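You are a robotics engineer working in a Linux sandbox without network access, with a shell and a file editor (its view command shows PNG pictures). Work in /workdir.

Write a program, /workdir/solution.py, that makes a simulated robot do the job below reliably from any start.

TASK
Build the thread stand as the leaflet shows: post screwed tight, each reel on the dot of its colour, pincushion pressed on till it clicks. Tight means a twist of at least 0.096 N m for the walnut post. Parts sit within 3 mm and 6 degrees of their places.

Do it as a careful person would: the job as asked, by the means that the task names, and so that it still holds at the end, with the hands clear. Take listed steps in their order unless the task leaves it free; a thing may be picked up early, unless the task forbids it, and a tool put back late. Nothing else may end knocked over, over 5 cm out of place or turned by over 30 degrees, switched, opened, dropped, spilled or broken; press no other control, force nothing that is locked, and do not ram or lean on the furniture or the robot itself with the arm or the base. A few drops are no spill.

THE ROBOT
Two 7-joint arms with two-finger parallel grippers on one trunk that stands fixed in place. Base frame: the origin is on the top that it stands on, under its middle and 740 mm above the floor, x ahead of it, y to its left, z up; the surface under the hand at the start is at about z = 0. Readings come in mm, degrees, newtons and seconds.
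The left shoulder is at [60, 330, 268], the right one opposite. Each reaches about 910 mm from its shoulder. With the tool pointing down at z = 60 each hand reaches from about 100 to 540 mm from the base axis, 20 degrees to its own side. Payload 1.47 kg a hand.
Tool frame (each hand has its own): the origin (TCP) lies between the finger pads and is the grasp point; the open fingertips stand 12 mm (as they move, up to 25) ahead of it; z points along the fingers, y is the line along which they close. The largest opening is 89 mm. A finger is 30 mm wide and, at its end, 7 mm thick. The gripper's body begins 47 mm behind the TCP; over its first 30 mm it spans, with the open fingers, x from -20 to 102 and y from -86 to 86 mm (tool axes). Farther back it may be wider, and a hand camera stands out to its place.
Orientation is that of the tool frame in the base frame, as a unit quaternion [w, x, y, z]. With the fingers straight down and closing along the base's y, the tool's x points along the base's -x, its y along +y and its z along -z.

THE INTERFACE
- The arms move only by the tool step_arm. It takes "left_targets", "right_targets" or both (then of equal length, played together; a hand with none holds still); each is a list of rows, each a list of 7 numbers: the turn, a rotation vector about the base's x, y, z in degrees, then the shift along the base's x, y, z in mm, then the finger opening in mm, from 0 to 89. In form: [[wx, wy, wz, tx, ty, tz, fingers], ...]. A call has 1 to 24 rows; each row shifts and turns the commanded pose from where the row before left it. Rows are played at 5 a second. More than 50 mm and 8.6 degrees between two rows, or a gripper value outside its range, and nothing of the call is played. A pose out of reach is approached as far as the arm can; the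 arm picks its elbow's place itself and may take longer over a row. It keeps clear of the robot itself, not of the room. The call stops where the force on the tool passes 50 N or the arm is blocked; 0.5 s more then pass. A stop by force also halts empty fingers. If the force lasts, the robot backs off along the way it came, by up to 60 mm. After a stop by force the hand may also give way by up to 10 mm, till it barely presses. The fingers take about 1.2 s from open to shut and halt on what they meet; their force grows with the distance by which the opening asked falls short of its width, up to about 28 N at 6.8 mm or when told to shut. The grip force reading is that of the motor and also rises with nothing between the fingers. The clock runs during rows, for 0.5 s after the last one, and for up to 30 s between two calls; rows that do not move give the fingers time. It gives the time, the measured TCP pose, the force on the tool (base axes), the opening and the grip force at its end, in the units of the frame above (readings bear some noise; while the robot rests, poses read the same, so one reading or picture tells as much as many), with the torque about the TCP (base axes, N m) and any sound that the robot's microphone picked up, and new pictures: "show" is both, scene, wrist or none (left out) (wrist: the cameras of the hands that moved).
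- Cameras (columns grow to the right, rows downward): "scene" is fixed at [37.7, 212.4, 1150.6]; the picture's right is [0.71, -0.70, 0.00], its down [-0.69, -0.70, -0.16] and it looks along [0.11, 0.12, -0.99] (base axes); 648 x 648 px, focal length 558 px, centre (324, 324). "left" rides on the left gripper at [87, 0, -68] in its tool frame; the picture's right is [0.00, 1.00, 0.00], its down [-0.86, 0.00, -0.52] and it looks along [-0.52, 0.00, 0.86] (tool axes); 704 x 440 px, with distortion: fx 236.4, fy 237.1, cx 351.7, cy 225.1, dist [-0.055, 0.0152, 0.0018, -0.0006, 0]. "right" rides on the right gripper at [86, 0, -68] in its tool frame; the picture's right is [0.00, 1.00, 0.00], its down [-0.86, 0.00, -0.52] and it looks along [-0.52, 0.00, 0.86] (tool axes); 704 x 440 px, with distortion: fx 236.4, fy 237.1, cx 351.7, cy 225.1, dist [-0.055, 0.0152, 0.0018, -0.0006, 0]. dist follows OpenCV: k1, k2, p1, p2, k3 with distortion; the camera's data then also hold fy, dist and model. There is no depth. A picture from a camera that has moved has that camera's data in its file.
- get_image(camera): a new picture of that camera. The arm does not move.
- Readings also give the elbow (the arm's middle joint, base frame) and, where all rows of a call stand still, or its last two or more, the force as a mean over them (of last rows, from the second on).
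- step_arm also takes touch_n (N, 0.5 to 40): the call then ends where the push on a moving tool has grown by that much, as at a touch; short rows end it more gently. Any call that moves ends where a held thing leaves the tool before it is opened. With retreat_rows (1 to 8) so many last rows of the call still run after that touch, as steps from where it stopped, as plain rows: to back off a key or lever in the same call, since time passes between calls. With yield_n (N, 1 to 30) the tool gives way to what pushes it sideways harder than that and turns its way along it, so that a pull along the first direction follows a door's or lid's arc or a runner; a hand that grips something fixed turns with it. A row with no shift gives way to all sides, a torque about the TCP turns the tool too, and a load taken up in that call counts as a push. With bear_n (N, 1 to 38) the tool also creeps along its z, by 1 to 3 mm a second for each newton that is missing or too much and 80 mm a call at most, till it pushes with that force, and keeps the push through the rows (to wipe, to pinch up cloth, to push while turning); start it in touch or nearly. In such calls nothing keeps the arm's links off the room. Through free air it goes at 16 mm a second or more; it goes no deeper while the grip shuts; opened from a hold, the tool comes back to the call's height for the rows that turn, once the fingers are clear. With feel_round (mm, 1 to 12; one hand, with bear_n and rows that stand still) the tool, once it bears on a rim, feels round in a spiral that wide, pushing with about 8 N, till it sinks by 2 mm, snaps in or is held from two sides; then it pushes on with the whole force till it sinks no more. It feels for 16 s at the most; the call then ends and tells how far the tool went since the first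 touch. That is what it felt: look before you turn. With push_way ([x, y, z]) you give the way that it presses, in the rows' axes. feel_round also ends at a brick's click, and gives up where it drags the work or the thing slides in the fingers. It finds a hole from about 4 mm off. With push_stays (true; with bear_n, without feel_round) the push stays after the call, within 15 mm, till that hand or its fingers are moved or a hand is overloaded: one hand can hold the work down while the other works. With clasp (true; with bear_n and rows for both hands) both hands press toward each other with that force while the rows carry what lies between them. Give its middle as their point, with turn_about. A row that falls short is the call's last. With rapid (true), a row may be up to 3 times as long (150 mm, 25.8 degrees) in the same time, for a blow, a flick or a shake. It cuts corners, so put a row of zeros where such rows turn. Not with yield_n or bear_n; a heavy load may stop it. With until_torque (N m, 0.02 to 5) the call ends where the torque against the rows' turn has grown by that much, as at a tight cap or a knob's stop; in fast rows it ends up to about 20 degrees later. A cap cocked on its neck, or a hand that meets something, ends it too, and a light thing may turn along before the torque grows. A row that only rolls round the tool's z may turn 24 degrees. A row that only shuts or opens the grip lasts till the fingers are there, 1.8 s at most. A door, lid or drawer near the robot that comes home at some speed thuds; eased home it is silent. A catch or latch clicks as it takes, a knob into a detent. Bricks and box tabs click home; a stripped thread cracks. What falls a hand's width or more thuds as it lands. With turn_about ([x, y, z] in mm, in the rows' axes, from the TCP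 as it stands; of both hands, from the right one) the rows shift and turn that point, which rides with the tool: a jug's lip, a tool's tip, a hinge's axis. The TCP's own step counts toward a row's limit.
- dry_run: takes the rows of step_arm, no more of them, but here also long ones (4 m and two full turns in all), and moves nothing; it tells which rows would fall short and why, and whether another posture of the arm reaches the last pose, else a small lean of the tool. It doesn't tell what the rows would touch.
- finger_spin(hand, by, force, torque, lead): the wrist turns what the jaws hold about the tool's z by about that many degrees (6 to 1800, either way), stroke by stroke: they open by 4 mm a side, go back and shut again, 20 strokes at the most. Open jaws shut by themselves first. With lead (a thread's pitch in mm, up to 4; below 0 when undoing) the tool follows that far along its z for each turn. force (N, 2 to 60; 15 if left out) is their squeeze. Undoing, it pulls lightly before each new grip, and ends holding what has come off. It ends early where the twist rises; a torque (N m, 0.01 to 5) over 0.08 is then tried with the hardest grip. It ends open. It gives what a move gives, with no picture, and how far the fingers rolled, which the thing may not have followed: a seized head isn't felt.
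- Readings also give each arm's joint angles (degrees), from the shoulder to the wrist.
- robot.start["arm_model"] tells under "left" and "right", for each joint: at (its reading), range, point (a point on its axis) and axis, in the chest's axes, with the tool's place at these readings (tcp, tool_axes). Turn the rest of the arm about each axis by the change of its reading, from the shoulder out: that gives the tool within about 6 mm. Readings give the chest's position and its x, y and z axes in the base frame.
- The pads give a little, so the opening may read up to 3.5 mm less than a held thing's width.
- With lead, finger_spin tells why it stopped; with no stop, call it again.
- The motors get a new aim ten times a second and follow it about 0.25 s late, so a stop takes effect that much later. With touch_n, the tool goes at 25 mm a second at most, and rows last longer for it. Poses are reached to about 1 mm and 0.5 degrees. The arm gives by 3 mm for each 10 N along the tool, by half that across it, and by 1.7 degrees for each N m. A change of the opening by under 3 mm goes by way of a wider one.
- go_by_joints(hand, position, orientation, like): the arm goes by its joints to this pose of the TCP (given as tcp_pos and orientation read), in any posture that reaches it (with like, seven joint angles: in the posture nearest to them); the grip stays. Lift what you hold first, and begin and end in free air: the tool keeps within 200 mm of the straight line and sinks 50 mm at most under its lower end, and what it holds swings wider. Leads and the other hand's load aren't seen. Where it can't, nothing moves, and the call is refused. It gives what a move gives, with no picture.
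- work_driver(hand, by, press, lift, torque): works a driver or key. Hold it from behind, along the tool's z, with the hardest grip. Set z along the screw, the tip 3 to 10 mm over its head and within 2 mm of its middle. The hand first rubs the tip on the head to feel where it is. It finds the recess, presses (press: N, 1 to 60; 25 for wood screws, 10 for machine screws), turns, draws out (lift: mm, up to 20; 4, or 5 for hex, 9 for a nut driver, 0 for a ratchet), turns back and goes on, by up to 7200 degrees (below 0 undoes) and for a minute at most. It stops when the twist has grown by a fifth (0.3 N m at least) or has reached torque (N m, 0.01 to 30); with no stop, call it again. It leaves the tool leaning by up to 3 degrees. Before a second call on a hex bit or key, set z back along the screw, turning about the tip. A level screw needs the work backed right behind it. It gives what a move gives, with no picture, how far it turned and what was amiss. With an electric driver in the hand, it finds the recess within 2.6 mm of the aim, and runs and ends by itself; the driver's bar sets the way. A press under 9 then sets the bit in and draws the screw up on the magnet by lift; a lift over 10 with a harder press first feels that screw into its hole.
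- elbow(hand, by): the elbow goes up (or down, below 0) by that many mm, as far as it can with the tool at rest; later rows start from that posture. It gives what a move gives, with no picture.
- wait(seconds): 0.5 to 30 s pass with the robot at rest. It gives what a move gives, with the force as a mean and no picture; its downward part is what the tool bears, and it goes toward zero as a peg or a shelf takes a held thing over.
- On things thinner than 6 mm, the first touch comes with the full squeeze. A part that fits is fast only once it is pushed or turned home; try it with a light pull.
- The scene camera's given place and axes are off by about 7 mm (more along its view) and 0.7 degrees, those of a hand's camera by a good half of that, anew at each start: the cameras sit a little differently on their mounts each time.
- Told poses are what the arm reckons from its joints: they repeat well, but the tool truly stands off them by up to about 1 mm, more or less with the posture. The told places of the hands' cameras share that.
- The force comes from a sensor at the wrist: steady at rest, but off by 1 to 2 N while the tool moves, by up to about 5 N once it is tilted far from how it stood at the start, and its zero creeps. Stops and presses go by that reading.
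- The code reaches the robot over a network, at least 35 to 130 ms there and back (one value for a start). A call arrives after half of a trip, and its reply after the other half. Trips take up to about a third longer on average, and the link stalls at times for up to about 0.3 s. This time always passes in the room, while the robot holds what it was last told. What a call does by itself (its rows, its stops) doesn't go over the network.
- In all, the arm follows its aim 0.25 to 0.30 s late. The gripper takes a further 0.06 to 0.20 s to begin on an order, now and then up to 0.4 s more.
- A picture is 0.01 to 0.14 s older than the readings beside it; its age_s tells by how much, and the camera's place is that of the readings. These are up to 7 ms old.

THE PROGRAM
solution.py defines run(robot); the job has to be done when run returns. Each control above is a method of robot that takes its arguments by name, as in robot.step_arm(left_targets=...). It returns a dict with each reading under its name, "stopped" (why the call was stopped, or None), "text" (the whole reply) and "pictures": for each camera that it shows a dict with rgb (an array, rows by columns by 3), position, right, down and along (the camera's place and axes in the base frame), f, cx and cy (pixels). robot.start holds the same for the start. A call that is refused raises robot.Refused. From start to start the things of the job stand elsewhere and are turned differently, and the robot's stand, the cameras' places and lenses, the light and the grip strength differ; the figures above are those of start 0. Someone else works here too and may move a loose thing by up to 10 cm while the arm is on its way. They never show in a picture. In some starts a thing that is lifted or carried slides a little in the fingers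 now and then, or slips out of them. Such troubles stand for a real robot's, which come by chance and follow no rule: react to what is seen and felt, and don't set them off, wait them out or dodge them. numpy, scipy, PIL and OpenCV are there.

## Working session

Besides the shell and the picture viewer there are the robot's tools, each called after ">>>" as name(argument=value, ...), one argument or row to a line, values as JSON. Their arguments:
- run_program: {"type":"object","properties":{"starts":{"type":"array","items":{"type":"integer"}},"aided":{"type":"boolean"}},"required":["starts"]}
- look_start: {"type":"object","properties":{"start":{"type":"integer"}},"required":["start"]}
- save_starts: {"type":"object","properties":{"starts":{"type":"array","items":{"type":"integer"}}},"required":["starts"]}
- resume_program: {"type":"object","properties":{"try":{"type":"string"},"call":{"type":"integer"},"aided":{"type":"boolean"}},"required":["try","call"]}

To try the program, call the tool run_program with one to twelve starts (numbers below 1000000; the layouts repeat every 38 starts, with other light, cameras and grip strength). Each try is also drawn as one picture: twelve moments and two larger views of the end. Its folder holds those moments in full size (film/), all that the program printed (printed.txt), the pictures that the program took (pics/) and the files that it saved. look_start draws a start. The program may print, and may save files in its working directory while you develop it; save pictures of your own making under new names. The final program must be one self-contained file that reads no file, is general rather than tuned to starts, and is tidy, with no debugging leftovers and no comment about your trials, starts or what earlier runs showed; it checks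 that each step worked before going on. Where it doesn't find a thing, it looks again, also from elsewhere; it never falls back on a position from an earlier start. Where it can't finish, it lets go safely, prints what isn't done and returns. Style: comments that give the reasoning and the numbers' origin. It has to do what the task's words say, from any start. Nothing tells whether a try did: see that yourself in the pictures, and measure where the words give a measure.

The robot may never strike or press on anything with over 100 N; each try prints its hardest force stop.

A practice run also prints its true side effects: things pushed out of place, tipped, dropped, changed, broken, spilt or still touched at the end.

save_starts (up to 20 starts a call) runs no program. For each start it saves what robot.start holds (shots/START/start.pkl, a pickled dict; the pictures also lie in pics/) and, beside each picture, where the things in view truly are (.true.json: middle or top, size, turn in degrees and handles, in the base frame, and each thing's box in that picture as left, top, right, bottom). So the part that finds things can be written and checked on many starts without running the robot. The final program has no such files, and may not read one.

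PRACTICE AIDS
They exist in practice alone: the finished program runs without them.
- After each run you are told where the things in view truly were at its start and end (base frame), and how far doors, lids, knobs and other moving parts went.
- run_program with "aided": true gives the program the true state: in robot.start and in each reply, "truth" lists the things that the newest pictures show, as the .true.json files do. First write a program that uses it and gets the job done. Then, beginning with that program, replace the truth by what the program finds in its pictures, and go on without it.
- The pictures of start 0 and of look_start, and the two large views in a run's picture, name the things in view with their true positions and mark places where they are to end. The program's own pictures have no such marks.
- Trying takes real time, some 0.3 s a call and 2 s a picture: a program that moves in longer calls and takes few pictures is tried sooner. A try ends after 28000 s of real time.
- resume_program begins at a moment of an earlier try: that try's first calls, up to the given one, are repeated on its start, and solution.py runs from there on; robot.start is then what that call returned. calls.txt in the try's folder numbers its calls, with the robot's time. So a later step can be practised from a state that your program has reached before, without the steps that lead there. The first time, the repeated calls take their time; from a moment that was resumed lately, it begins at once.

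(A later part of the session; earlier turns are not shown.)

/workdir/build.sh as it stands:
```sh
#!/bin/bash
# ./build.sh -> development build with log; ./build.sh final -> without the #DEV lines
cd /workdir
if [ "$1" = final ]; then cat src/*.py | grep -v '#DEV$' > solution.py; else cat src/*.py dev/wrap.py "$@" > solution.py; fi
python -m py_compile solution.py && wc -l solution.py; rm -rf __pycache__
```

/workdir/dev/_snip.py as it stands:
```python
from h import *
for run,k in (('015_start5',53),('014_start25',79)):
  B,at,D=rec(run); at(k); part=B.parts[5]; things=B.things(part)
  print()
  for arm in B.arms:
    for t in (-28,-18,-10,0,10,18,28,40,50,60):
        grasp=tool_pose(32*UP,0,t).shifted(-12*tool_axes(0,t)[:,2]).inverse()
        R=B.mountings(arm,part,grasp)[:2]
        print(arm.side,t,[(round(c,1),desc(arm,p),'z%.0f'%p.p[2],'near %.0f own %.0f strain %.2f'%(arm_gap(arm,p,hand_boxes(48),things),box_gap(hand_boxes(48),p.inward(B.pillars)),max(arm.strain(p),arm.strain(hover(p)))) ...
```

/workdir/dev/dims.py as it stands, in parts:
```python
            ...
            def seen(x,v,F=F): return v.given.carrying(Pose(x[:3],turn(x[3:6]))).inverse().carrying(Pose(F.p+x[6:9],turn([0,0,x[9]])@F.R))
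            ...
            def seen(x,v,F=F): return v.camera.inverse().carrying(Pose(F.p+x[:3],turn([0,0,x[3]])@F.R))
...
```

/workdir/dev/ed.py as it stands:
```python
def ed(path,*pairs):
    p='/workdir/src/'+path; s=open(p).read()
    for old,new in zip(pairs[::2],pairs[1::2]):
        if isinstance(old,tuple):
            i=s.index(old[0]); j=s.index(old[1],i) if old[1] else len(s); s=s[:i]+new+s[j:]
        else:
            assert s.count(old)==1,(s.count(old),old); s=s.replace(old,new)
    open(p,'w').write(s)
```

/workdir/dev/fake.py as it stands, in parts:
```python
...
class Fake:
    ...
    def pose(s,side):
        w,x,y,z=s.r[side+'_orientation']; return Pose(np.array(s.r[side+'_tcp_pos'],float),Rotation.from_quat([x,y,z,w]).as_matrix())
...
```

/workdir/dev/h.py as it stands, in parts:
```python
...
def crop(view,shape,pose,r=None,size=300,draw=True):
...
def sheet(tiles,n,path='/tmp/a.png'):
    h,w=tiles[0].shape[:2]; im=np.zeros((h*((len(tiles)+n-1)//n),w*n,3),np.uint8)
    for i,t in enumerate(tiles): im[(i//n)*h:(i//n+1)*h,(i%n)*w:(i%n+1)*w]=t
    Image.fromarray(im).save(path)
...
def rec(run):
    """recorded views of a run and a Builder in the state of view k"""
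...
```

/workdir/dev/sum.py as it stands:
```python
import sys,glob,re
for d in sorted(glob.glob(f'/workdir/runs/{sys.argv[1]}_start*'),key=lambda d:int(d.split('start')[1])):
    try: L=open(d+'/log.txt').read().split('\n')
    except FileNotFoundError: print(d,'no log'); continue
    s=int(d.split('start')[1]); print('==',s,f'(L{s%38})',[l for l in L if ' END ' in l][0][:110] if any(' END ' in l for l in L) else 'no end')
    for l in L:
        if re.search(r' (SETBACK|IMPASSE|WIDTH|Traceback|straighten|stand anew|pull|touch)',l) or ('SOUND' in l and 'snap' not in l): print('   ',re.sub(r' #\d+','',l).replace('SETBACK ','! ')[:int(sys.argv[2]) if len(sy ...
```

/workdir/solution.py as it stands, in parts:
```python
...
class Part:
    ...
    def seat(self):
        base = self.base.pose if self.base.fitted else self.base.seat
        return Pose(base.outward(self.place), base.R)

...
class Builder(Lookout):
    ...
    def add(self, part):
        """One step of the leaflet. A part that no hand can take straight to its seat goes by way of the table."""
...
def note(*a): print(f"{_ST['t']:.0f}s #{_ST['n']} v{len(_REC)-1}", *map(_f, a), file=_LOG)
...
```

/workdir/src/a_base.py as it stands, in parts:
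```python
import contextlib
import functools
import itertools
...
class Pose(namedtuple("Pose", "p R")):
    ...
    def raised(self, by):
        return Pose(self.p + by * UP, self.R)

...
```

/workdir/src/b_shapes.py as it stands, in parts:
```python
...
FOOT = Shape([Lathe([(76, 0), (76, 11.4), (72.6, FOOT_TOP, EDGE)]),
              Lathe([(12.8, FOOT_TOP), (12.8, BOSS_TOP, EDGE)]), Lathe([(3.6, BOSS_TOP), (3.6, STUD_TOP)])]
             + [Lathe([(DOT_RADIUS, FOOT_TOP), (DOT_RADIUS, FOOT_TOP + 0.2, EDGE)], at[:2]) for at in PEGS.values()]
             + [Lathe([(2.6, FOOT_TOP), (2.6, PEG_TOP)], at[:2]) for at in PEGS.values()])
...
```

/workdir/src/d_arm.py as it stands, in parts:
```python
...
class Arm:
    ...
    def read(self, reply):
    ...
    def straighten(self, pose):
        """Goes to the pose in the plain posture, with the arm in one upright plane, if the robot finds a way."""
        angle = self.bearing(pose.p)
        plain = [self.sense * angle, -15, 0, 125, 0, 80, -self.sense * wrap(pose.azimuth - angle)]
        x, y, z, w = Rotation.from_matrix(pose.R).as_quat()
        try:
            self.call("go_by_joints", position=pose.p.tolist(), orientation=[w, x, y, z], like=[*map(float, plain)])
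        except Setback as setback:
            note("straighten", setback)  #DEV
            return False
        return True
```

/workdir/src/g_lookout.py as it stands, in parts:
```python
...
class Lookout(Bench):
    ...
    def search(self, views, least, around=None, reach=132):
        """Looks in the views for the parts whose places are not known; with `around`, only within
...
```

```bash
cd /workdir; python dev/sum.py 016 170; ls runs/016_start78 runs/016_start78/film; grep -h "spin\|press\|feel" runs/016*/log.txt | cut -c1-260
```

```text
== 78 (L2) 808s #514 v87 END [] cpu 200.59
== 91 (L15) 656s #385 v72 END [] cpu 104.97
== 97 (L21) 790s #510 v84 END [] cpu 181.65
    664s v69 WIDTH thimble 18.70 0.00 [380.9 370.7 74.2] stopped in row 9 (left hand): the held thing left the tool; the commanded pose is now the 
    664s v69 ! the left arm stopped on its way: stopped in row 9 (left hand): the held thing left the tool; the commanded pose is now the measured one
    766s v83 feel [-0.6 3.7 2.4] [-0.5 0.2 6.2] left joints allow a turn about the tool's z of: [270.0, -190.0] | the left tool went since the first touch: [-1.6, 4.0, -10.3]
    771s v83 WIDTH pincushion 44.70 59.50 [246.9 202.5 164.1] 
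    773s v83 WIDTH pincushion 59.50 45.20 [247.0 201.4 165.3] 
== 102 (L26) 815s #552 v79 END [] cpu 173.74
    633s v59 WIDTH thimble 18.80 0.00 [340.4 343.7 93.4] stopped in row 14 (left hand): the held thing left the tool; the commanded pose is now the
    633s v59 ! the left arm stopped on its way: stopped in row 14 (left hand): the held thing left the tool; the commanded pose is now the measured one
== 105 (L29) 703s #419 v69 END [] cpu 123.84
    221s v26 feel [-1.3 -0.7 -2.5] [-0.9 0.6 6.4] left joints allow a turn about the tool's z of: [260.0, -180.0] | the left tool went since the first touch: [-0.9, -0.9, -0.
    419s v38 feel [-2.2 -1.0 -0.3] [-0.9 -0.6 3.2] left joints allow a turn about the tool's z of: [200.0, -150.0] | the left tool went since the first touch: [-2.5, -0.8, -5
    686s v68 feel [-1.0 0.8 -0.3] [-2.4 0.9 4.7] left joints allow a turn about the tool's z of: [280.0, -190.0] | the left tool went since the first touch: [-1.0, 0.7, -11.1
== 113 (L37) 677s #472 v72 END [] cpu 163.00
    660s v71 feel [-1.4 1.5 1.5] [0.4 -1.7 5.8] right joints allow a turn about the tool's z of: [220.0, -140.0] | the right tool went since the first touch: [-1.1, 1.6, -12.
runs/016_start78:
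calls.txt
film
film.png
log.txt
pics
printed.txt
rec.pkl
solution.py

runs/016_start78/film:
00_0s.png
01_22s.png
02_49s.png
03_76s.png
04_102s.png
05_130s.png
06_203s.png
07_347s.png
08_433s.png
09_534s.png
10_662s.png
11_808s.png
271s #155 v28 spin [0.1 1.7 -2.6] fingers rolled: 900.0 | strokes: 6
317s #156 v28 spin [-0.2 1.8 -5.3] fingers rolled: 516.0 | strokes: 5 | stopped: the twist at the wrist rose to the torque asked for
221s #145 v26 feel [-1.3 -0.7 -2.5] [-0.9 0.6 6.4] left joints allow a turn about the tool's z of: [260.0, -180.0] | the left tool went since the first touch: [-0.9, -0.9, -0.3] | stopped in row 3 (left hand): it sank and bears again, or is held from two sides
284s #156 v28 spin [1.1 -0.1 -3.9] fingers rolled: 900.0 | strokes: 6
330s #157 v28 spin [1.2 -0.5 -6.1] fingers rolled: 510.0 | strokes: 5 | stopped: the twist at the wrist rose to the torque asked for
419s #219 v38 feel [-2.2 -1.0 -0.3] [-0.9 -0.6 3.2] left joints allow a turn about the tool's z of: [200.0, -150.0] | the left tool went since the first touch: [-2.5, -0.8, -50.0] | stopped in row 3 (left hand): it sank and bears again, or is held from two sid
686s #409 v68 feel [-1.0 0.8 -0.3] [-2.4 0.9 4.7] left joints allow a turn about the tool's z of: [280.0, -190.0] | the left tool went since the first touch: [-1.0, 0.7, -11.1] | heard: snap | stopped in row 3 (left hand): it sank and bears again, or is held f
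268s #155 v28 spin [0.8 -0.9 -3.2] fingers rolled: 900.0 | strokes: 6
315s #156 v28 spin [1.4 -1.1 -4.6] fingers rolled: 509.0 | strokes: 5 | stopped: the twist at the wrist rose to the torque asked for
460s #261 v46 feel [0.4 0.8 15.5] [0.5 0.6 -0.2] left joints allow a turn about the tool's z of: [360.0, 0.0] | stops so far: 1 | stopped in row 3 (left hand): the arm was blocked (arm near the robot's body); the commanded pose is now the measured one
660s #462 v71 feel [-1.4 1.5 1.5] [0.4 -1.7 5.8] right joints allow a turn about the tool's z of: [220.0, -140.0] | the right tool went since the first touch: [-1.1, 1.6, -12.5] | heard: snap | stops so far: 1 | stopped in row 3 (right hand): it sank and bears
282s #154 v28 spin [-0.4 -0.1 -0.3] fingers rolled: 900.0 | strokes: 7
329s #155 v28 spin [-0.3 0.4 -2.0] fingers rolled: 546.0 | strokes: 6 | stopped: the twist at the wrist rose to the torque asked for
323s #175 v31 spin [1.2 -0.5 -2.6] fingers rolled: 900.0 | strokes: 7
371s #176 v31 spin [1.0 -0.3 -4.1] fingers rolled: 526.0 | strokes: 6 | stopped: the twist at the wrist rose to the torque asked for
279s #153 v28 spin [-0.5 1.1 -3.3] fingers rolled: 900.0 | strokes: 6
325s #154 v28 spin [-0.9 1.1 -5.9] fingers rolled: 520.0 | strokes: 5 | stopped: the twist at the wrist rose to the torque asked for
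766s #496 v83 feel [-0.6 3.7 2.4] [-0.5 0.2 6.2] left joints allow a turn about the tool's z of: [270.0, -190.0] | the left tool went since the first touch: [-1.6, 4.0, -10.3] | stopped in row 3 (left hand): it sank and bears again, or is held from two sides; 
769s #498 v83 press 10 [247.0 202.5 164.2] [-2.2 0.1 8.4] left joints allow a turn about the tool's z of: [270.0, -190.0]
775s #501 v83 press 16 [247.7 201.1 164.4] [-4.7 0.8 15.0] left joints allow a turn about the tool's z of: [270.0, -190.0] | heard: snap
```

View /workdir/runs/016_start78/film.png

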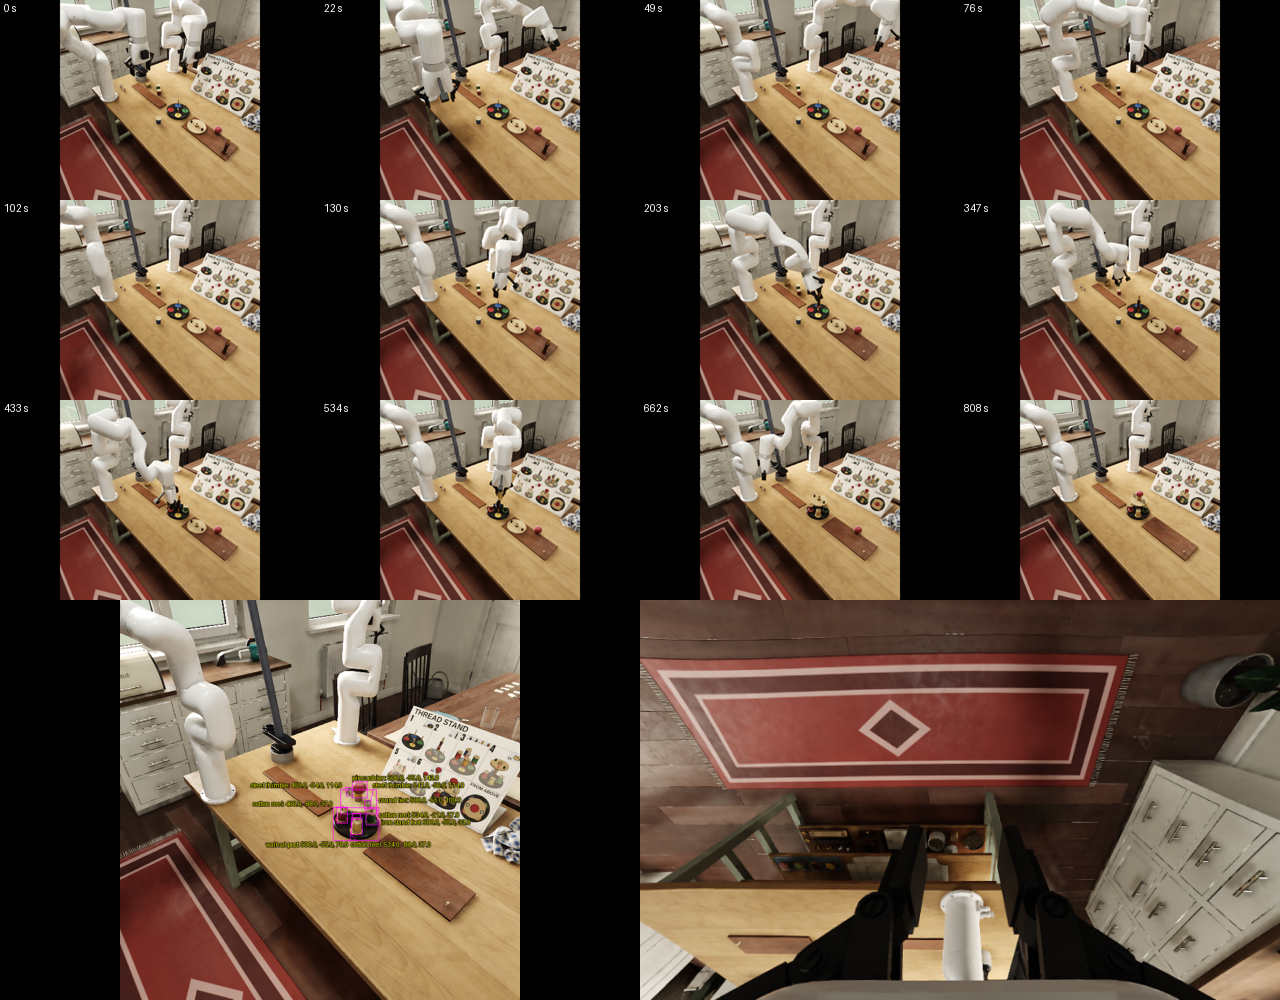

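```bash
cd /workdir; cat dev/h.py; cat dev/run.sh; grep -n "113\|feel" runs/016_start113/log.txt | head; sed -n '/red reel/,+3p' runs/016_start113/log.txt | cut -c1-200 | head -60
```

```text
import sys,pickle,glob,types,os
sys.path.insert(0,'/workdir')
src=''.join(open(f).read() for f in sorted(glob.glob('/workdir/src/*.py')))
exec(compile(src,'src','exec'),globals())
from PIL import Image
np.set_printoptions(precision=2,suppress=True,linewidth=170)
def fake_arm(side):
    a=Arm.__new__(Arm); a.side=side; a.lens=Pose(np.zeros(3),np.eye(3)); a.shoulder=np.array([60,330 if side=='left' else -330,268.]); a.load=None; a.pillars=[Lathe([(64,0),(64,330)],(60,y)) for y in(330,-330)]+[Lathe([(52,0),(52,130)])]; return a
def load(path):
    D=pickle.load(open(path,'rb')); arms={s:fake_arm(s) for s in('left','right')}; V=[]
    for v in D['views']:
        a=arms[v['side']]; a.pose=Pose(v['p'],v['R']); a.width=v['w']; w=View(v['pic'],a); w.tag=v['tag']; w.target=v.get('target'); V.append(w)
    return V,arms,D['things']
def crop(view,shape,pose,r=None,size=300,draw=True):
    seen=view.camera.inverse().carrying(pose); c=view.pixels(seen.outward([0,0,shape.height/2]))
    if r is None: r=1.25*max(shape.radius,shape.height/2)*236/seen.outward([0,0,shape.height/2])[2]+4
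    k=size/(2*r); M=np.array([[k,0,size/2-k*c[0]],[0,k,size/2-k*c[1]]])
    im=cv2.warpAffine(view.rgb,M,(size,size),flags=cv2.INTER_CUBIC)
    if draw:
        _,px,n=view.trace(shape,seen,2.0)
        for q in px@M[:,:2].T+M[:,2]: cv2.circle(im,(int(q[0]*16),int(q[1]*16)),16,(0,255,255),-1,cv2.LINE_AA,4)
    return im[::-1,::-1]
def sheet(tiles,n,path='/tmp/a.png'):
    h,w=tiles[0].shape[:2]; im=np.zeros((h*((len(tiles)+n-1)//n),w*n,3),np.uint8)
    for i,t in enumerate(tiles): im[(i//n)*h:(i//n+1)*h,(i%n)*w:(i%n+1)*w]=t
    Image.fromarray(im).save(path)
def truth_pose(t):
    return Pose(np.array([*t['centre'][:2],t['foot_top_z'][0]],float),turn([0,0,t['yaw']]))
def load2(s):
    f=f'/workdir/runs/008_start{s}/data.pkl'; L=pickle.load(open('/tmp/lens2.pkl','rb')); V,arms,things=load(f)
    for side,a in arms.items(): a.lens=Pose(*L[f,side])
    return V,arms,things,Pose(*L[f])
S8=[2,4,11,12,14,15,18,22,25,32,36,3]
def _f(x):
    if isinstance(x, np.ndarray): return "[" + " ".join(f"{v:.1f}" for v in x.ravel()) + "]"
    if isinstance(x, (float, np.floating)): return f"{x:.2f}"
    if isinstance(x, dict): return " ".join(f"{k}={_f(v)}" for k, v in x.items())
    return str(x)
QUIET=[False]
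def note(*a):
    if not QUIET[0]: print(*map(_f,a))
def desc(a,t): return f"r{a.radius(t.p):.0f} roll{wrap(t.azimuth-a.bearing(t.p)):.0f} t{t.tilt:.0f}"
def rec(run):
    """recorded views of a run and a Builder in the state of view k"""
    D=pickle.load(open(f'/workdir/runs/{run}/rec.pkl','rb')); s=int(run.split('start')[1])%38
    st=pickle.load(open(f'/workdir/shots/{s}/start.pkl','rb')); B=Builder(types.SimpleNamespace(start=st)); B.top,B.bare,B.boards,B.clutter=[q.astype(float) for q in D['chart']]
    for a,l in zip(B.arms,D['lens']): a.lens=Pose(*l)
    def at(k,state=True):
        v=D['views'][k]; a=B.arms[v['side']=='right']; a.pose=a.told=Pose(v['p'],v['R']); a.width=v['w']
        if state:
            for b in B.arms: b.load=None
            for p,(q,f) in zip(B.parts,v['parts']): p.pose=q and Pose(*q); p.fitted=f
            if v['load']: a.load=B.parts[v['load']]; a.grasp=Pose(*v['grasp'])
        w=View(dict(v['pic'],rgb=cv2.imdecode(v['pic']['rgb'],-1)),a); w.rec=v; return w
    return B,at,D
def overlay(view,items,scale=1):
    im=cv2.resize(view.rgb,None,fx=scale,fy=scale,interpolation=cv2.INTER_CUBIC)
    for shape,pose in items:
        _,px,n=view.trace(shape,view.camera.inverse().carrying(pose),4.0)
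        for q in (px+.5)*scale-.5: cv2.circle(im,(int(q[0]*16),int(q[1]*16)),14,(0,255,255),-1,cv2.LINE_AA,4)
    return im
#!/bin/bash
cd /workdir/dev; rm -f /tmp/a.png; (echo "from h import *"; cat) > _snip.py; python _snip.py
104:460s #261 v46 feel [0.4 0.8 15.5] [0.5 0.6 -0.2] left joints allow a turn about the tool's z of: [360.0, 0.0] | stops so far: 1 | stopped in row 3 (left hand): the arm was blocked (arm near the robot's body); the commanded pose is now the measured one
249:660s #462 v71 feel [-1.4 1.5 1.5] [0.4 -1.7 5.8] right joints allow a turn about the tool's z of: [220.0, -140.0] | the right tool went since the first touch: [-1.1, 1.6, -12.5] | heard: snap | stops so far: 1 | stopped in row 3 (right hand): it sank and bears again, or is held from two sides; the commanded pose is now the measured one
143s #119 v22 found red reel  0.93 [18.7 533.6 21.6] 0.00 [-74.2 -12.1 74.2 12.1]
143s #119 v22 found yellow reel  0.93 [323.6 557.2 21.5] 0.00 [7.2 -19.4 -7.2 19.4]
143s #119 v22 found thimble  0.71 [378.3 431.7 10.5] 0.00 [0.0 0.0 0.0 0.0]
143s #119 v22 found thimble  0.68 [279.9 630.0 10.6] 0.00 [0.0 0.0 0.0 0.0]
364s #194 v35 neighbour red reel 0.60
364s #194 v35 neighbour thimble 0.72
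365s #196 v36 examine blue reel 0.88 0.80 [203.2 544.5 29.7] 0.00
365s #196 v36 tint [-5.1 35.1 5.1 -35.1]
402s #221 v39 plan red reel left False 16.00 1.21 r210 th102 roll3 t-10
405s #224 v40 examine red reel 0.81 0.74 [20.2 533.3 20.5] 0.00
405s #224 v40 tint [-60.8 -9.5 60.8 9.5]
406s #226 v41 examine red reel 0.79 0.71 [19.7 534.1 22.3] 0.00
410s #228 v41 grip red reel 30.80 [-0.2 0.1 0.2]
413s #231 v41 reach True r410 th77 roll-77 t-10
413s #231 v41 set down red reel r410 th77 roll-77 t-10 [152.0 730.0 43.9]
417s #234 v42 grasp red reel 0.68 0.68 30.80 [2.4 -0.1 -0.7] [0.0 -0.0 -0.0]
424s #240 v42 plan red reel left True 16.00 1.61 r410 th78 roll-78 t0
426s #243 v43 examine red reel 0.74 0.67 [147.1 730.8 20.4] 0.00
426s #243 v43 tint [-46.4 -2.9 46.4 2.9]
428s #245 v44 examine red reel 0.79 0.78 [147.3 730.9 21.3] 0.00
431s #247 v44 grip red reel 30.80 [-0.2 -0.1 0.2]
434s #250 v44 reach True r215 th-26 roll156 t-0
434s #250 v44 mount red reel r215 th-26 roll156 t-0
439s #253 v45 grasp red reel 0.78 0.78 30.80 [-2.1 -0.1 0.2] [-0.0 0.0 -0.0]
444s #256 v46 grasp red reel 0.77 0.77 30.80 [-0.2 0.0 0.7] [-0.0 0.0 -0.0]
444s #256 v46 stand foot 0.83 [0.3 -0.2 0.1] [-0.1 -0.2 -0.0]
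446s #258 v46 aim [-0.1 0.7 52.1] [-0.3 0.4 -0.1]
451s #259 v46 slide red reel [0.1 0.7 52.3] [-0.3 0.0 -0.3] 30.80 
456s #260 v46 slide red reel [0.1 0.7 52.3] [-0.3 0.0 -0.2] 30.80 
460s #261 v46 feel [0.4 0.8 15.5] [0.5 0.6 -0.2] left joints allow a turn about the tool's z of: [360.0, 0.0] | stops so far: 1 | stopped in row 3 (left hand): the arm was blocked (arm near the robot'
463s #262 v46 slide red reel [0.5 -0.4 1.1] [-0.4 0.2 0.2] 30.80 stopped in row 11 (left hand): the force
466s #265 v47 stand foot 0.84 [-0.2 0.2 -0.6] [-0.0 0.0 0.0]
466s #265 v47 sits red reel 0.89 [0.3 0.9 1.3] [-0.0 0.0 0.8]
476s #271 v47 reach True r253 th-40 roll-90 t-10
476s #272 v47 reach True r350 th41 roll-41 t-10
476s #272 v47 plan yellow reel left True 16.00 0.59 r350 th41 roll-41 t-10
```

```bash
cd /workdir; cat > dev/ends.py <<'EOF'
from h import *
tiles=[]
for d in sorted(glob.glob(f'/workdir/runs/{sys.argv[1]}_start*'),key=lambda d:int(d.split('start')[1])):
    B,at,D=rec(os.path.basename(d))
    import re
    L=open(d+'/log.txt').read().split('\n')
    ks=[int(re.search(r' v(\d+)',l).group(1)) for l in L if ' sits yellow' in l][-1:]+[len(D['views'])-1]
    for k in ks:
        v=at(k); im=crop(v,FOOT,B.foot.pose.raised(30 if k!=ks[0] else 0),size=320,draw=False).copy()
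        cv2.putText(im,d.split('start')[1],(5,18),0,0.6,(255,255,255),2); tiles.append(im)
sheet(tiles,4)
EOF
cd dev; python ends.py 016
```

```text
(no output)
```

View /tmp/a.png

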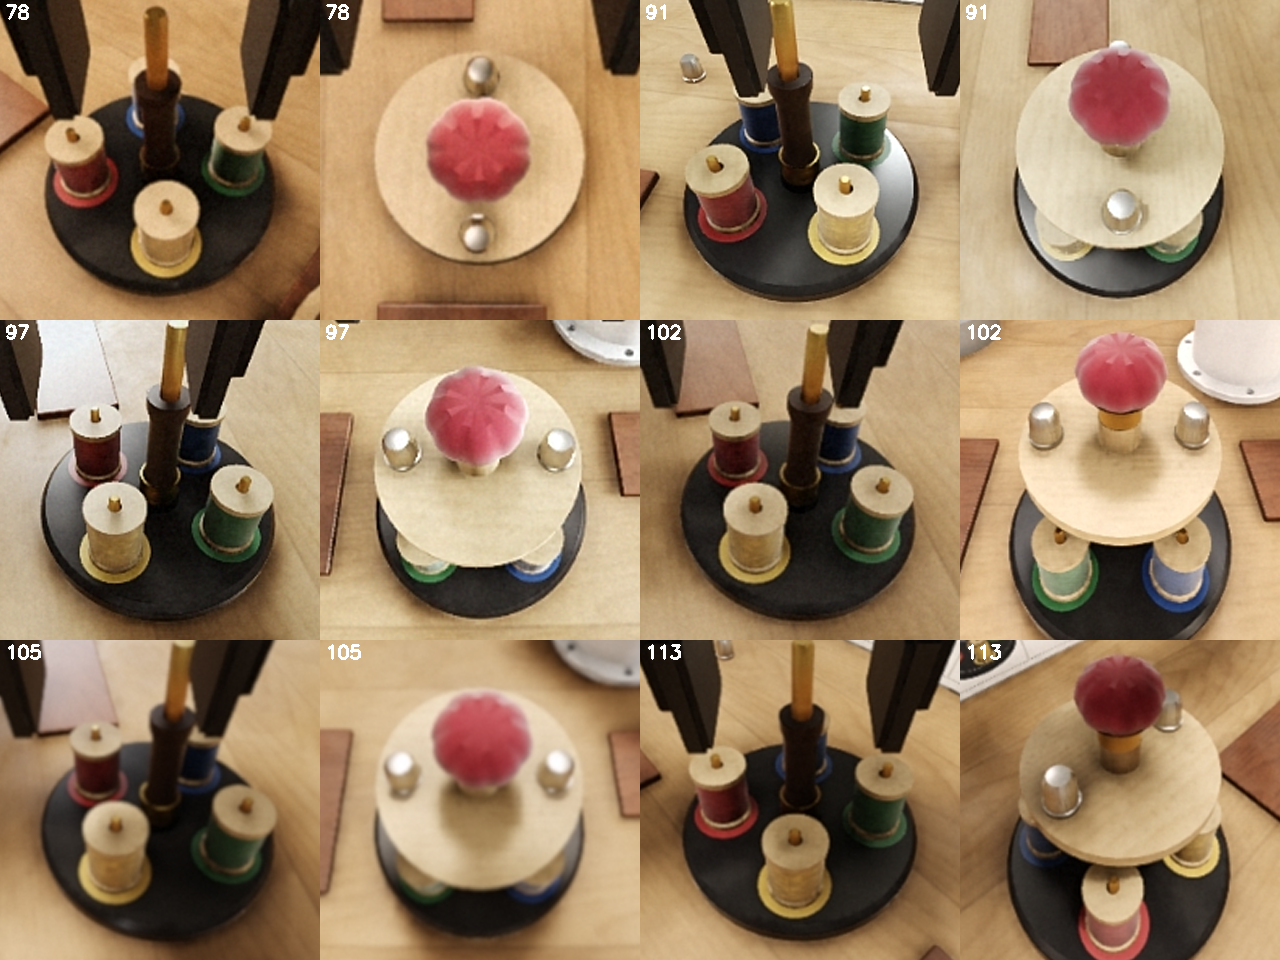

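```bash
cd /workdir/dev; cat > /tmp/e.py <<'EOF'
from ed import ed
ed('a_base.py',
"import contextlib\n",
'''"""Builds the thread stand in the leaflet's order: post, four reels, tier, two thimbles, pincushion.

All seeing is done with the hands' cameras. There is no depth, but every part is a turned solid of
known size, so its place follows from fitting its outline to the edges in the pictures. The foot,
with its four coloured dots, is found first and serves to calibrate the cameras.

Each part is looked at again right before it is gripped, in the fingers, and in its seat. Whatever
goes amiss raises a Setback; the hands are then emptied and the step begins anew from what is seen.
A part that lies on its side, or that the hand at the stand can't reach, goes by way of the table.

The layers, from the bottom up: geometry and shapes; View (one picture); Arm (one arm); Bench (what
stands where, and the free ways between); Lookout (keeps that up to date); Builder (the steps).
Units are mm, degrees and newtons, in the base frame unless another is named.
"""
import contextlib
''')
ed('d_arm.py',
"""        except Setback as setback:
            note("straighten", setback)  #DEV
""","""        except Setback:
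            note("straighten refused")  #DEV
""")
EOF
PYTHONPATH=. python /tmp/e.py; cd ..; ./build.sh final; python -m pyflakes solution.py; python - <<'EOF'
import ast,re,collections
src=open('/workdir/solution.py').read()
t=ast.parse(src)
names=collections.Counter(re.findall(r'[A-Za-z_][A-Za-z_0-9]*',src))
defs=set()
for n in ast.walk(t):
    if isinstance(n,(ast.FunctionDef,ast.ClassDef)): defs.add(n.name)
    if isinstance(n,ast.Name) and isinstance(n.ctx,ast.Store): defs.add(n.id)
    if isinstance(n,ast.Attribute) and isinstance(n.ctx,ast.Store): defs.add(n.attr)
print('once:',[d for d in defs if names[d]<2])
# locals never read
for f in ast.walk(t):
    if isinstance(f,ast.FunctionDef):
        st={n.id for n in ast.walk(f) if isinstance(n,ast.Name) and isinstance(n.ctx,ast.Store)}|{a.arg for a in f.args.args}
        ld={n.id for n in ast.walk(f) if isinstance(n,ast.Name) and isinstance(n.ctx,ast.Load)}
        u=st-ld-{'_'}
        if u: print(f.name,u)
stored={n.attr for n in ast.walk(t) if isinstance(n,ast.Attribute) and isinstance(n.ctx,ast.Store)}
loaded={n.attr for n in ast.walk(t) if isinstance(n,ast.Attribute) and isinstance(n.ctx,ast.Load)}
print('attrs',stored-loaded)
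print(max(map(len,src.split('\n'))), sum(len(l)>120 for l in src.split('\n')))
print([l for l in src.split('\n') if re.search(r'note\(|desc\(|tail\(|DEV',l)])
EOF
```

```text
2018 solution.py
once: []
grip {'self'}
attrs set()
135 16
[]
python3.13: No module named pyflakes
```

```bash
cd /workdir; awk 'length>120 {print FILENAME":"FNR": "$0}' src/*.py | grep -v '#DEV$'; ./build.sh; cp solution.py /tmp/sol_017.py
```

```text
src/b_shapes.py:15:         return [(*self.at[:2], z0 + inset, z1 - inset, r0 + (r1 - r0) * inset / (z1 - z0) - inset, (r1 - r0) / (z1 - z0))
src/b_shapes.py:61:                             2 * np.pi * radius / count * np.hypot(dr, dz) / bands) for a in np.arange(count) * 360 / count]
src/b_shapes.py:138: REEL = Shape([Lathe([(16.1, 0), (16.1, 4, EDGE), (14.5, 4.1, EDGE), (14.5, 37.9, EDGE), (16.1, 38, EDGE), (16.1, 42, EDGE)])],
src/e_bench.py:104:             azimuths = range(0, 360, 15) if self.lean > 165 or self.cornered else bearing(pose.axis) + np.array([0, 180])
src/e_bench.py:134:             return [(0, seat.turned(turn(spin * UP), seat.p).carrying(grasp.inverse())) for spin in (0, 180) if tilt < 15]
src/e_bench.py:204:                       *[Part("reel", foot, PEGS[colour] + FOOT_TOP * UP, PEG_TOP - FOOT_TOP, colour) for colour in DOTS],
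src/e_bench.py:252:         costs = [min([cost for spin in spins for cost, _ in self.mountings(arm, part, Pose(grasp.p, turn(spin * UP) @ grasp.R))],
src/g_lookout.py:20:     return [[tool_pose(arm.around(np.clip(radius - back, 240, 600), angle, z), angle + roll, round(back * heading(roll)[0] / 5))
src/g_lookout.py:115:                 and cdist([middle[:2]], self.pillars[:, :2]).min() > 20 and cdist([middle[:2]], self.top[:, :2]).min() < 4)
src/g_lookout.py:143:                 mistaken = sum(other == kind and spread(shape.middle(pose), point) < 15 for other, point in self.mistakes)
src/g_lookout.py:230:             if not other.fitted and spread(other.middle, part.middle) < 190 and view.shows(other.pose.outward(other.shape.skin)).all():
src/h_job.py:219:         _, new = min(part.mountings(arm.grasp), key=lambda one: one[0] + np.abs(one[1].R - put.R).max(), default=(0, None))
src/h_job.py:272:                      + sum(self.hindrance(arm, tool_pose(point, azimuth + roll), post.opening, things) for roll in (-60, 0, 60))
src/h_job.py:309:         shifts = [rest + length * heading(angle) for angle in range(0, 360, 10) for length in (0, MOST_DRAG - 10, MOST_DRAG)]
src/h_job.py:310:         shift = max(shifts, key=lambda shift: room(shift) - 9 * max(0, FOOT.radius + 8 - others.query((foot.pose.p + shift)[:2])[0]))
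src/h_job.py:313:         arm, pick = self.handiest([(arm, self.ranked(arm, foot, foot.grasps(), things)) for arm in self.arms], foot.pose.p)
2098 solution.py
```

>>> run_program(
  starts=[121,122,123,124,139,144],
  aided=false,
)

```text
start 121: the program ran to its end; ended at 707 s after 432 calls; force stops 0; side effects: none; picture: runs/017_start121/film.png
truly, at the start (base frame, mm): iron stand foot middle [245.0, 200.0, 33.0], turned -90.0 degrees; cotton reel middle [84.0, 702.0, 21.0], turned -26.0 degrees; cotton reel middle [32.0, 527.0, 21.0], turned -121.0 degrees; cotton reel middle [293.0, 427.0, 21.0], turned -121.0 degrees; cotton reel middle [356.0, 547.0, 21.0], turned -162.0 degrees; round tier middle [231.0, 30.0, 21.0], turned -90.0 degrees; steel thimble middle [309.0, 353.0, 11.0], turned 10.0 degrees; steel thimble middle [119.0, 602.0, 11.0], turned 53.0 degrees; walnut post middle [201.0, -175.0, 64.0], turned -90.0 degrees; pincushion middle [126.0, -159.0, 22.0], turned -176.0 degrees; thread stand leaflet middle [621.0, 204.0, 133.0], turned -90.0 degrees; tier board middle [231.0, -55.0, 10.0], turned -90.0 degrees; gingham napkin middle [559.0, -197.0, 20.0], its own corners [[465.0, -145.0, 1.0], [502.0, -243.0, 1.0], [565.0, -322.0, 1.0], [677.0, -142.0, 2.0]], 23% lying open; spool board middle [205.0, 480.0, 4.0], turned -90.0 degrees
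truly, at the end (base frame, mm): iron stand foot middle [245.0, 200.0, 33.0], turned -90.0 degrees; cotton reel middle [211.0, 235.0, 37.0], turned 75.0 degrees; cotton reel middle [211.0, 166.0, 37.0], turned 35.0 degrees; cotton reel middle [279.0, 167.0, 37.0], turned 149.0 degrees; cotton reel middle [280.0, 234.0, 37.0], turned -155.0 degrees; round tier middle [246.0, 200.0, 109.0], turned -90.0 degrees; steel thimble middle [246.0, 159.0, 114.0], turned -99.0 degrees; steel thimble middle [245.0, 242.0, 114.0], turned 123.0 degrees; walnut post middle [245.0, 200.0, 78.0], turned -35.0 degrees; pincushion middle [245.0, 200.0, 143.0], turned -176.0 degrees
The thread stand is built.

start 122: the program ran to its end; ended at 780 s after 526 calls; force stops 0; side effects: none; picture: runs/017_start122/film.png
truly, at the start (base frame, mm): iron stand foot middle [195.0, 150.0, 33.0], turned -90.0 degrees; cotton reel middle [284.0, 447.0, 21.0], turned -113.0 degrees; cotton reel middle [196.0, 692.0, 21.0], turned 98.0 degrees; cotton reel middle [33.0, 582.0, 21.0], turned -31.0 degrees; cotton reel middle [268.0, 320.0, 21.0], turned 102.0 degrees; round tier middle [181.0, -20.0, 21.0], turned -90.0 degrees; steel thimble middle [220.0, 318.0, 11.0], turned -60.0 degrees; steel thimble middle [333.0, 386.0, 11.0], turned -34.0 degrees; walnut post middle [151.0, -225.0, 64.0], turned -90.0 degrees; pincushion middle [225.0, -146.0, 30.0], turned 116.0 degrees; thread stand leaflet middle [555.0, 254.0, 133.0], turned -93.0 degrees; gingham napkin middle [509.0, -247.0, 20.0], its own corners [[414.0, -195.0, 1.0], [452.0, -293.0, 1.0], [515.0, -372.0, 1.0], [627.0, -192.0, 2.0]], 23% lying open; spool board middle [155.0, 430.0, 4.0], turned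 -90.0 degrees; tier board middle [181.0, -105.0, 10.0], turned -90.0 degrees
truly, at the end (base frame, mm): iron stand foot middle [195.0, 150.0, 33.0], turned -90.0 degrees; cotton reel middle [162.0, 184.0, 37.0], turned -90.0 degrees; cotton reel middle [161.0, 116.0, 37.0], turned -16.0 degrees; cotton reel middle [228.0, 116.0, 37.0], turned -125.0 degrees; cotton reel middle [229.0, 184.0, 37.0], turned 112.0 degrees; round tier middle [195.0, 150.0, 109.0], turned -90.0 degrees; steel thimble middle [195.0, 109.0, 114.0], turned 15.0 degrees; steel thimble middle [195.0, 190.0, 114.0], turned -145.0 degrees; walnut post middle [195.0, 150.0, 78.0], turned -114.0 degrees; pincushion middle [195.0, 150.0, 143.0], turned 116.0 degrees
the red reel is not held so that it can be put on; trying again
the left arm stopped on its way: stopped in row 10 (left hand): the held thing left the tool; the commanded pose is now the measured one; trying again
The thread stand is built.

start 123: the program ran to its end; ended at 742 s after 485 calls; force stops 0; side effects: none; picture: runs/017_start123/film.png
truly, at the start (base frame, mm): iron stand foot middle [245.0, 200.0, 33.0], turned -90.0 degrees; cotton reel middle [369.0, 566.0, 21.0], turned 149.0 degrees; cotton reel middle [195.0, 560.0, 29.0], turned 8.0 degrees; cotton reel middle [12.0, 639.0, 21.0], turned -87.0 degrees; cotton reel middle [390.0, 475.0, 21.0], turned 133.0 degrees; round tier middle [231.0, 30.0, 21.0], turned -90.0 degrees; steel thimble middle [312.0, 614.0, 11.0], turned -40.0 degrees; steel thimble middle [336.0, 435.0, 11.0], turned -110.0 degrees; walnut post middle [201.0, -175.0, 64.0], turned -90.0 degrees; pincushion middle [215.0, -254.0, 22.0], turned -13.0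 degrees; thread stand leaflet middle [612.0, 180.0, 133.0], turned -92.0 degrees; tier board middle [231.0, -55.0, 10.0], turned -90.0 degrees; spool board middle [205.0, 480.0, 4.0], turned -90.0 degrees; gingham napkin middle [559.0, -197.0, 20.0], its own corners [[464.0, -145.0, 1.0], [502.0, -244.0, 1.0], [565.0, -322.0, 1.0], [677.0, -142.0, 2.0]], 23% lying open
truly, at the end (base frame, mm): iron stand foot middle [245.0, 200.0, 33.0], turned -90.0 degrees; cotton reel middle [369.0, 566.0, 21.0], turned 149.0 degrees; cotton reel middle [195.0, 560.0, 29.0], turned 8.0 degrees; cotton reel middle [12.0, 639.0, 21.0], turned -87.0 degrees; cotton reel middle [390.0, 475.0, 21.0], turned 133.0 degrees; round tier middle [231.0, 30.0, 21.0], turned -90.0 degrees; steel thimble middle [312.0, 614.0, 11.0], turned -40.0 degrees; steel thimble middle [336.0, 435.0, 11.0], turned -110.0 degrees; walnut post middle [207.0, -235.0, 49.0], turned -40.0 degrees; pincushion middle [216.0, -254.0, 22.0], turned -13.0 degrees
the left arm stopped on its way: stopped in row 7 (left hand): the held thing left the tool; the commanded pose is now the measured one; trying again
Giving up: the post is not to be seen.
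Not put on: post, green reel, blue reel, red reel, yellow reel, tier, thimble, thimble, pincushion.

start 124: the program ran to its end; ended at 710 s after 430 calls; force stops 0; side effects: none; picture: runs/017_start124/film.png
truly, at the start (base frame, mm): iron stand foot middle [188.0, 162.0, 33.0], turned -91.0 degrees; cotton reel middle [227.0, 283.0, 21.0], turned -176.0 degrees; cotton reel middle [-13.0, 563.0, 21.0], turned -101.0 degrees; cotton reel middle [58.0, 653.0, 21.0], turned 28.0 degrees; cotton reel middle [333.0, 508.0, 21.0], turned -141.0 degrees; round tier middle [181.0, -20.0, 21.0], turned -90.0 degrees; steel thimble middle [281.0, 306.0, 11.0], turned -10.0 degrees; steel thimble middle [296.0, 361.0, 11.0], turned -45.0 degrees; walnut post middle [151.0, -225.0, 64.0], turned -90.0 degrees; pincushion middle [298.0, -75.0, 22.0], turned -180.0 degrees; thread stand leaflet middle [563.0, 232.0, 133.0], turned -90.0 degrees; spool board middle [155.0, 430.0, 4.0], turned -90.0 degrees; gingham napkin middle [509.0, -247.0, 20.0], its own corners [[414.0, -195.0, 1.0], [452.0, -293.0, 1.0], [515.0, -372.0, 1.0], [627.0, -192.0, 2.0]], 23% lying open; tier board middle [181.0, -105.0, 10.0], turned -90.0 degrees
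truly, at the end (base frame, mm): iron stand foot middle [188.0, 162.0, 33.0], turned -91.0 degrees; cotton reel middle [155.0, 196.0, 37.0], turned -176.0 degrees; cotton reel middle [154.0, 129.0, 37.0], turned 117.0 degrees; cotton reel middle [221.0, 128.0, 37.0], turned -52.0 degrees; cotton reel middle [222.0, 195.0, 37.0], turned -131.0 degrees; round tier middle [188.0, 162.0, 109.0], turned -91.0 degrees; steel thimble middle [187.0, 122.0, 114.0], turned 60.0 degrees; steel thimble middle [189.0, 204.0, 114.0], turned -35.0 degrees; walnut post middle [188.0, 162.0, 78.0], turned -103.0 degrees; pincushion middle [188.0, 162.0, 143.0], turned -180.0 degrees
The thread stand is built.

start 139: the program ran to its end; ended at 800 s after 569 calls; force stops 0; side effects: none; picture: runs/017_start139/film.png
truly, at the start (base frame, mm): iron stand foot middle [195.0, -250.0, 33.0], turned -90.0 degrees; cotton reel middle [230.0, 179.0, 21.0], turned 143.0 degrees; cotton reel middle [37.0, 205.0, 21.0], turned 153.0 degrees; cotton reel middle [300.0, -127.0, 21.0], turned 168.0 degrees; round tier middle [181.0, -420.0, 21.0], turned -90.0 degrees; steel thimble middle [148.0, 120.0, 19.0], turned 71.0 degrees; steel thimble middle [137.0, 247.0, 11.0], turned -113.0 degrees; walnut post middle [151.0, -625.0, 64.0], turned -90.0 degrees; pincushion middle [42.0, -726.0, 22.0], turned -55.0 degrees; thread stand leaflet middle [554.0, -224.0, 133.0], turned -90.0 degrees; tier board middle [181.0, -505.0, 10.0], turned -90.0 degrees; gingham napkin middle [509.0, -647.0, 20.0], its own corners [[414.0, -595.0, 1.0], [452.0, -693.0, 1.0], [515.0, -772.0, 1.0], [627.0, -592.0, 2.0]], 23% lying open
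truly, at the end (base frame, mm): iron stand foot middle [235.0, -234.0, 33.0], turned -89.0 degrees; cotton reel middle [201.0, -200.0, 37.0], turned 43.0 degrees; cotton reel middle [202.0, -268.0, 37.0], turned -27.0 degrees; cotton reel middle [269.0, -266.0, 37.0], turned 62.0 degrees; cotton reel middle [268.0, -199.0, 37.0], turned 96.0 degrees; round tier middle [235.0, -233.0, 109.0], turned -88.0 degrees; steel thimble middle [236.0, -273.0, 114.0], turned 114.0 degrees; steel thimble middle [234.0, -191.0, 114.0], turned -2.0 degrees; walnut post middle [235.0, -234.0, 78.0], turned -78.0 degrees; pincushion middle [235.0, -234.0, 143.0], turned -55.0 degrees
the green reel is not where it was seen; trying again
The thread stand is built.

start 144: the program ran to its end; ended at 657 s after 386 calls; force stops 0; side effects: none; picture: runs/017_start144/film.png
truly, at the start (base frame, mm): iron stand foot middle [290.0, 209.0, 33.0], turned -90.0 degrees; cotton reel middle [73.0, 624.0, 21.0], turned -112.0 degrees; cotton reel middle [187.0, 583.0, 29.0], turned -40.0 degrees; cotton reel middle [353.0, 389.0, 21.0], turned -153.0 degrees; cotton reel middle [302.0, 638.0, 21.0], turned 123.0 degrees; round tier middle [307.0, -119.0, 19.0], turned -90.0 degrees; steel thimble middle [131.0, 637.0, 11.0], turned 92.0 degrees; steel thimble middle [377.0, 464.0, 11.0], turned 141.0 degrees; walnut post middle [201.0, -175.0, 64.0], turned -90.0 degrees; pincushion middle [256.0, -256.0, 22.0], turned -13.0 degrees; thread stand leaflet middle [604.0, 216.0, 133.0], turned -87.0 degrees; gingham napkin middle [559.0, -197.0, 20.0], its own corners [[464.0, -145.0, 1.0], [502.0, -244.0, 1.0], [565.0, -322.0, 1.0], [677.0, -142.0, 2.0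]], 23% lying open; tier board middle [231.0, -55.0, 10.0], turned -90.0 degrees; spool board middle [205.0, 480.0, 4.0], turned -90.0 degrees
truly, at the end (base frame, mm): iron stand foot middle [289.0, 208.0, 33.0], turned -90.0 degrees; cotton reel middle [255.0, 242.0, 37.0], turned 11.0 degrees; cotton reel middle [256.0, 175.0, 37.0], turned -160.0 degrees; cotton reel middle [323.0, 175.0, 37.0], turned 127.0 degrees; cotton reel middle [323.0, 242.0, 37.0], turned 133.0 degrees; round tier middle [290.0, 208.0, 109.0], turned -89.0 degrees; steel thimble middle [290.0, 168.0, 114.0], turned 22.0 degrees; steel thimble middle [289.0, 250.0, 114.0], turned 70.0 degrees; walnut post middle [289.0, 208.0, 78.0], turned -97.0 degrees; pincushion middle [289.0, 208.0, 143.0], turned -7.0 degrees
The thread stand is built.
```

```bash
cd /workdir; python dev/sum.py 017 170; cut -c1-200 runs/017_start123/log.txt | grep -v " dry " | sed -n 14,70p
```

```text
== 121 (L7) 707s #432 v72 END [] cpu 115.68
== 122 (L8) 780s #526 v79 END [] cpu 139.79
    450s v41 ! the red reel is not held so that it can be put on
    671s v64 WIDTH thimble 18.90 0.00 [286.7 260.8 83.0] stopped in row 10 (left hand): the held thing left the tool; the commanded pose is now the
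    671s v64 ! the left arm stopped on its way: stopped in row 10 (left hand): the held thing left the tool; the commanded pose is now the measured one
    761s v78 feel [-0.5 0.3 0.1] [-0.4 1.4 4.9] left joints allow a turn about the tool's z of: [290.0, -190.0] | the left tool went since the first touch: [-0.5, 0.7, -11.2]
== 123 (L9) 742s #485 v97 END ['post', 'green reel', 'blue reel', 'red reel', 'yellow reel', 'tier', 'thimble', 'thimble',
    198s v24 WIDTH post 22.80 0.00 [264.3 -51.1 194.9] stopped in row 7 (left hand): the held thing left the tool; the commanded pose is now the 
    198s v24 ! the left arm stopped on its way: stopped in row 7 (left hand): the held thing left the tool; the commanded pose is now the measured one
    734s v97 IMPASSE the post is not to be seen
== 124 (L10) 710s #430 v69 END [] cpu 159.86
    588s v53 feel [-1.2 0.5 0.4] [-1.1 0.5 2.7] left joints allow a turn about the tool's z of: [300.0, -170.0] | the left tool went since the first touch: [-1.2, 0.8, -36.5]
== 139 (L25) 800s #569 v81 END [] cpu 127.97
    370s v33 ! the green reel is not where it was seen
    787s v80 feel [-1.7 -1.0 0.2] [-0.4 -0.8 5.8] right joints allow a turn about the tool's z of: [130.0, -270.0] | the right tool went since the first touch: [-1.6, -0.9, -
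== 144 (L30) 657s #386 v69 END [] cpu 122.66
    206s v24 WIDTH post 22.90 9.90 [198.3 -174.5 134.4] 
    633s v68 feel [1.1 2.8 3.5] [-0.5 1.2 6.7] left joints allow a turn about the tool's z of: [270.0, -200.0] | the left tool went since the first touch: [0.6, 3.4, -9.6] | 
    638s v68 WIDTH pincushion 45.20 59.50 [289.7 211.6 165.7] 
    640s v68 WIDTH pincushion 59.50 45.20 [290.3 210.3 166.5] 
183s #126 v22 reach True r528 th-74 roll74 t0
183s #126 v22 plan post left True 16.00 0.44 r528 th-74 roll74 t0
186s #129 v23 examine post 0.72 0.65 [201.5 -177.6 63.5] 0.00
186s #129 v23 neighbour pincushion 0.85
188s #131 v24 examine post 0.72 0.67 [201.5 -177.5 63.2] 0.00
193s #133 v24 grip post 22.80 [-0.2 0.3 0.3]
195s #136 v24 reach True r228 th-35 roll105 t0
195s #136 v24 mount post r228 th-35 roll105 t0
198s #138 v24 WIDTH post 22.80 0.00 [264.3 -51.1 194.9] stopped in row 7 (left hand): the held thing left the tool; the commanded pose is now the 
198s #138 v24 SETBACK the left arm stopped on its way: stopped in row 7 (left hand): the held thing left the tool; the commanded pose is now the measured one
684s #462 v94 found post ? 0.36 [740.0 579.2 9.4] 91.08 [0.0 0.0 0.0 0.0]
734s #481 v97 IMPASSE the post is not to be seen
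742s #485 v97 END ['post', 'green reel', 'blue reel', 'red reel', 'yellow reel', 'tier', 'thimble', 'thimble', 'pincushion'] cpu 325.12
```

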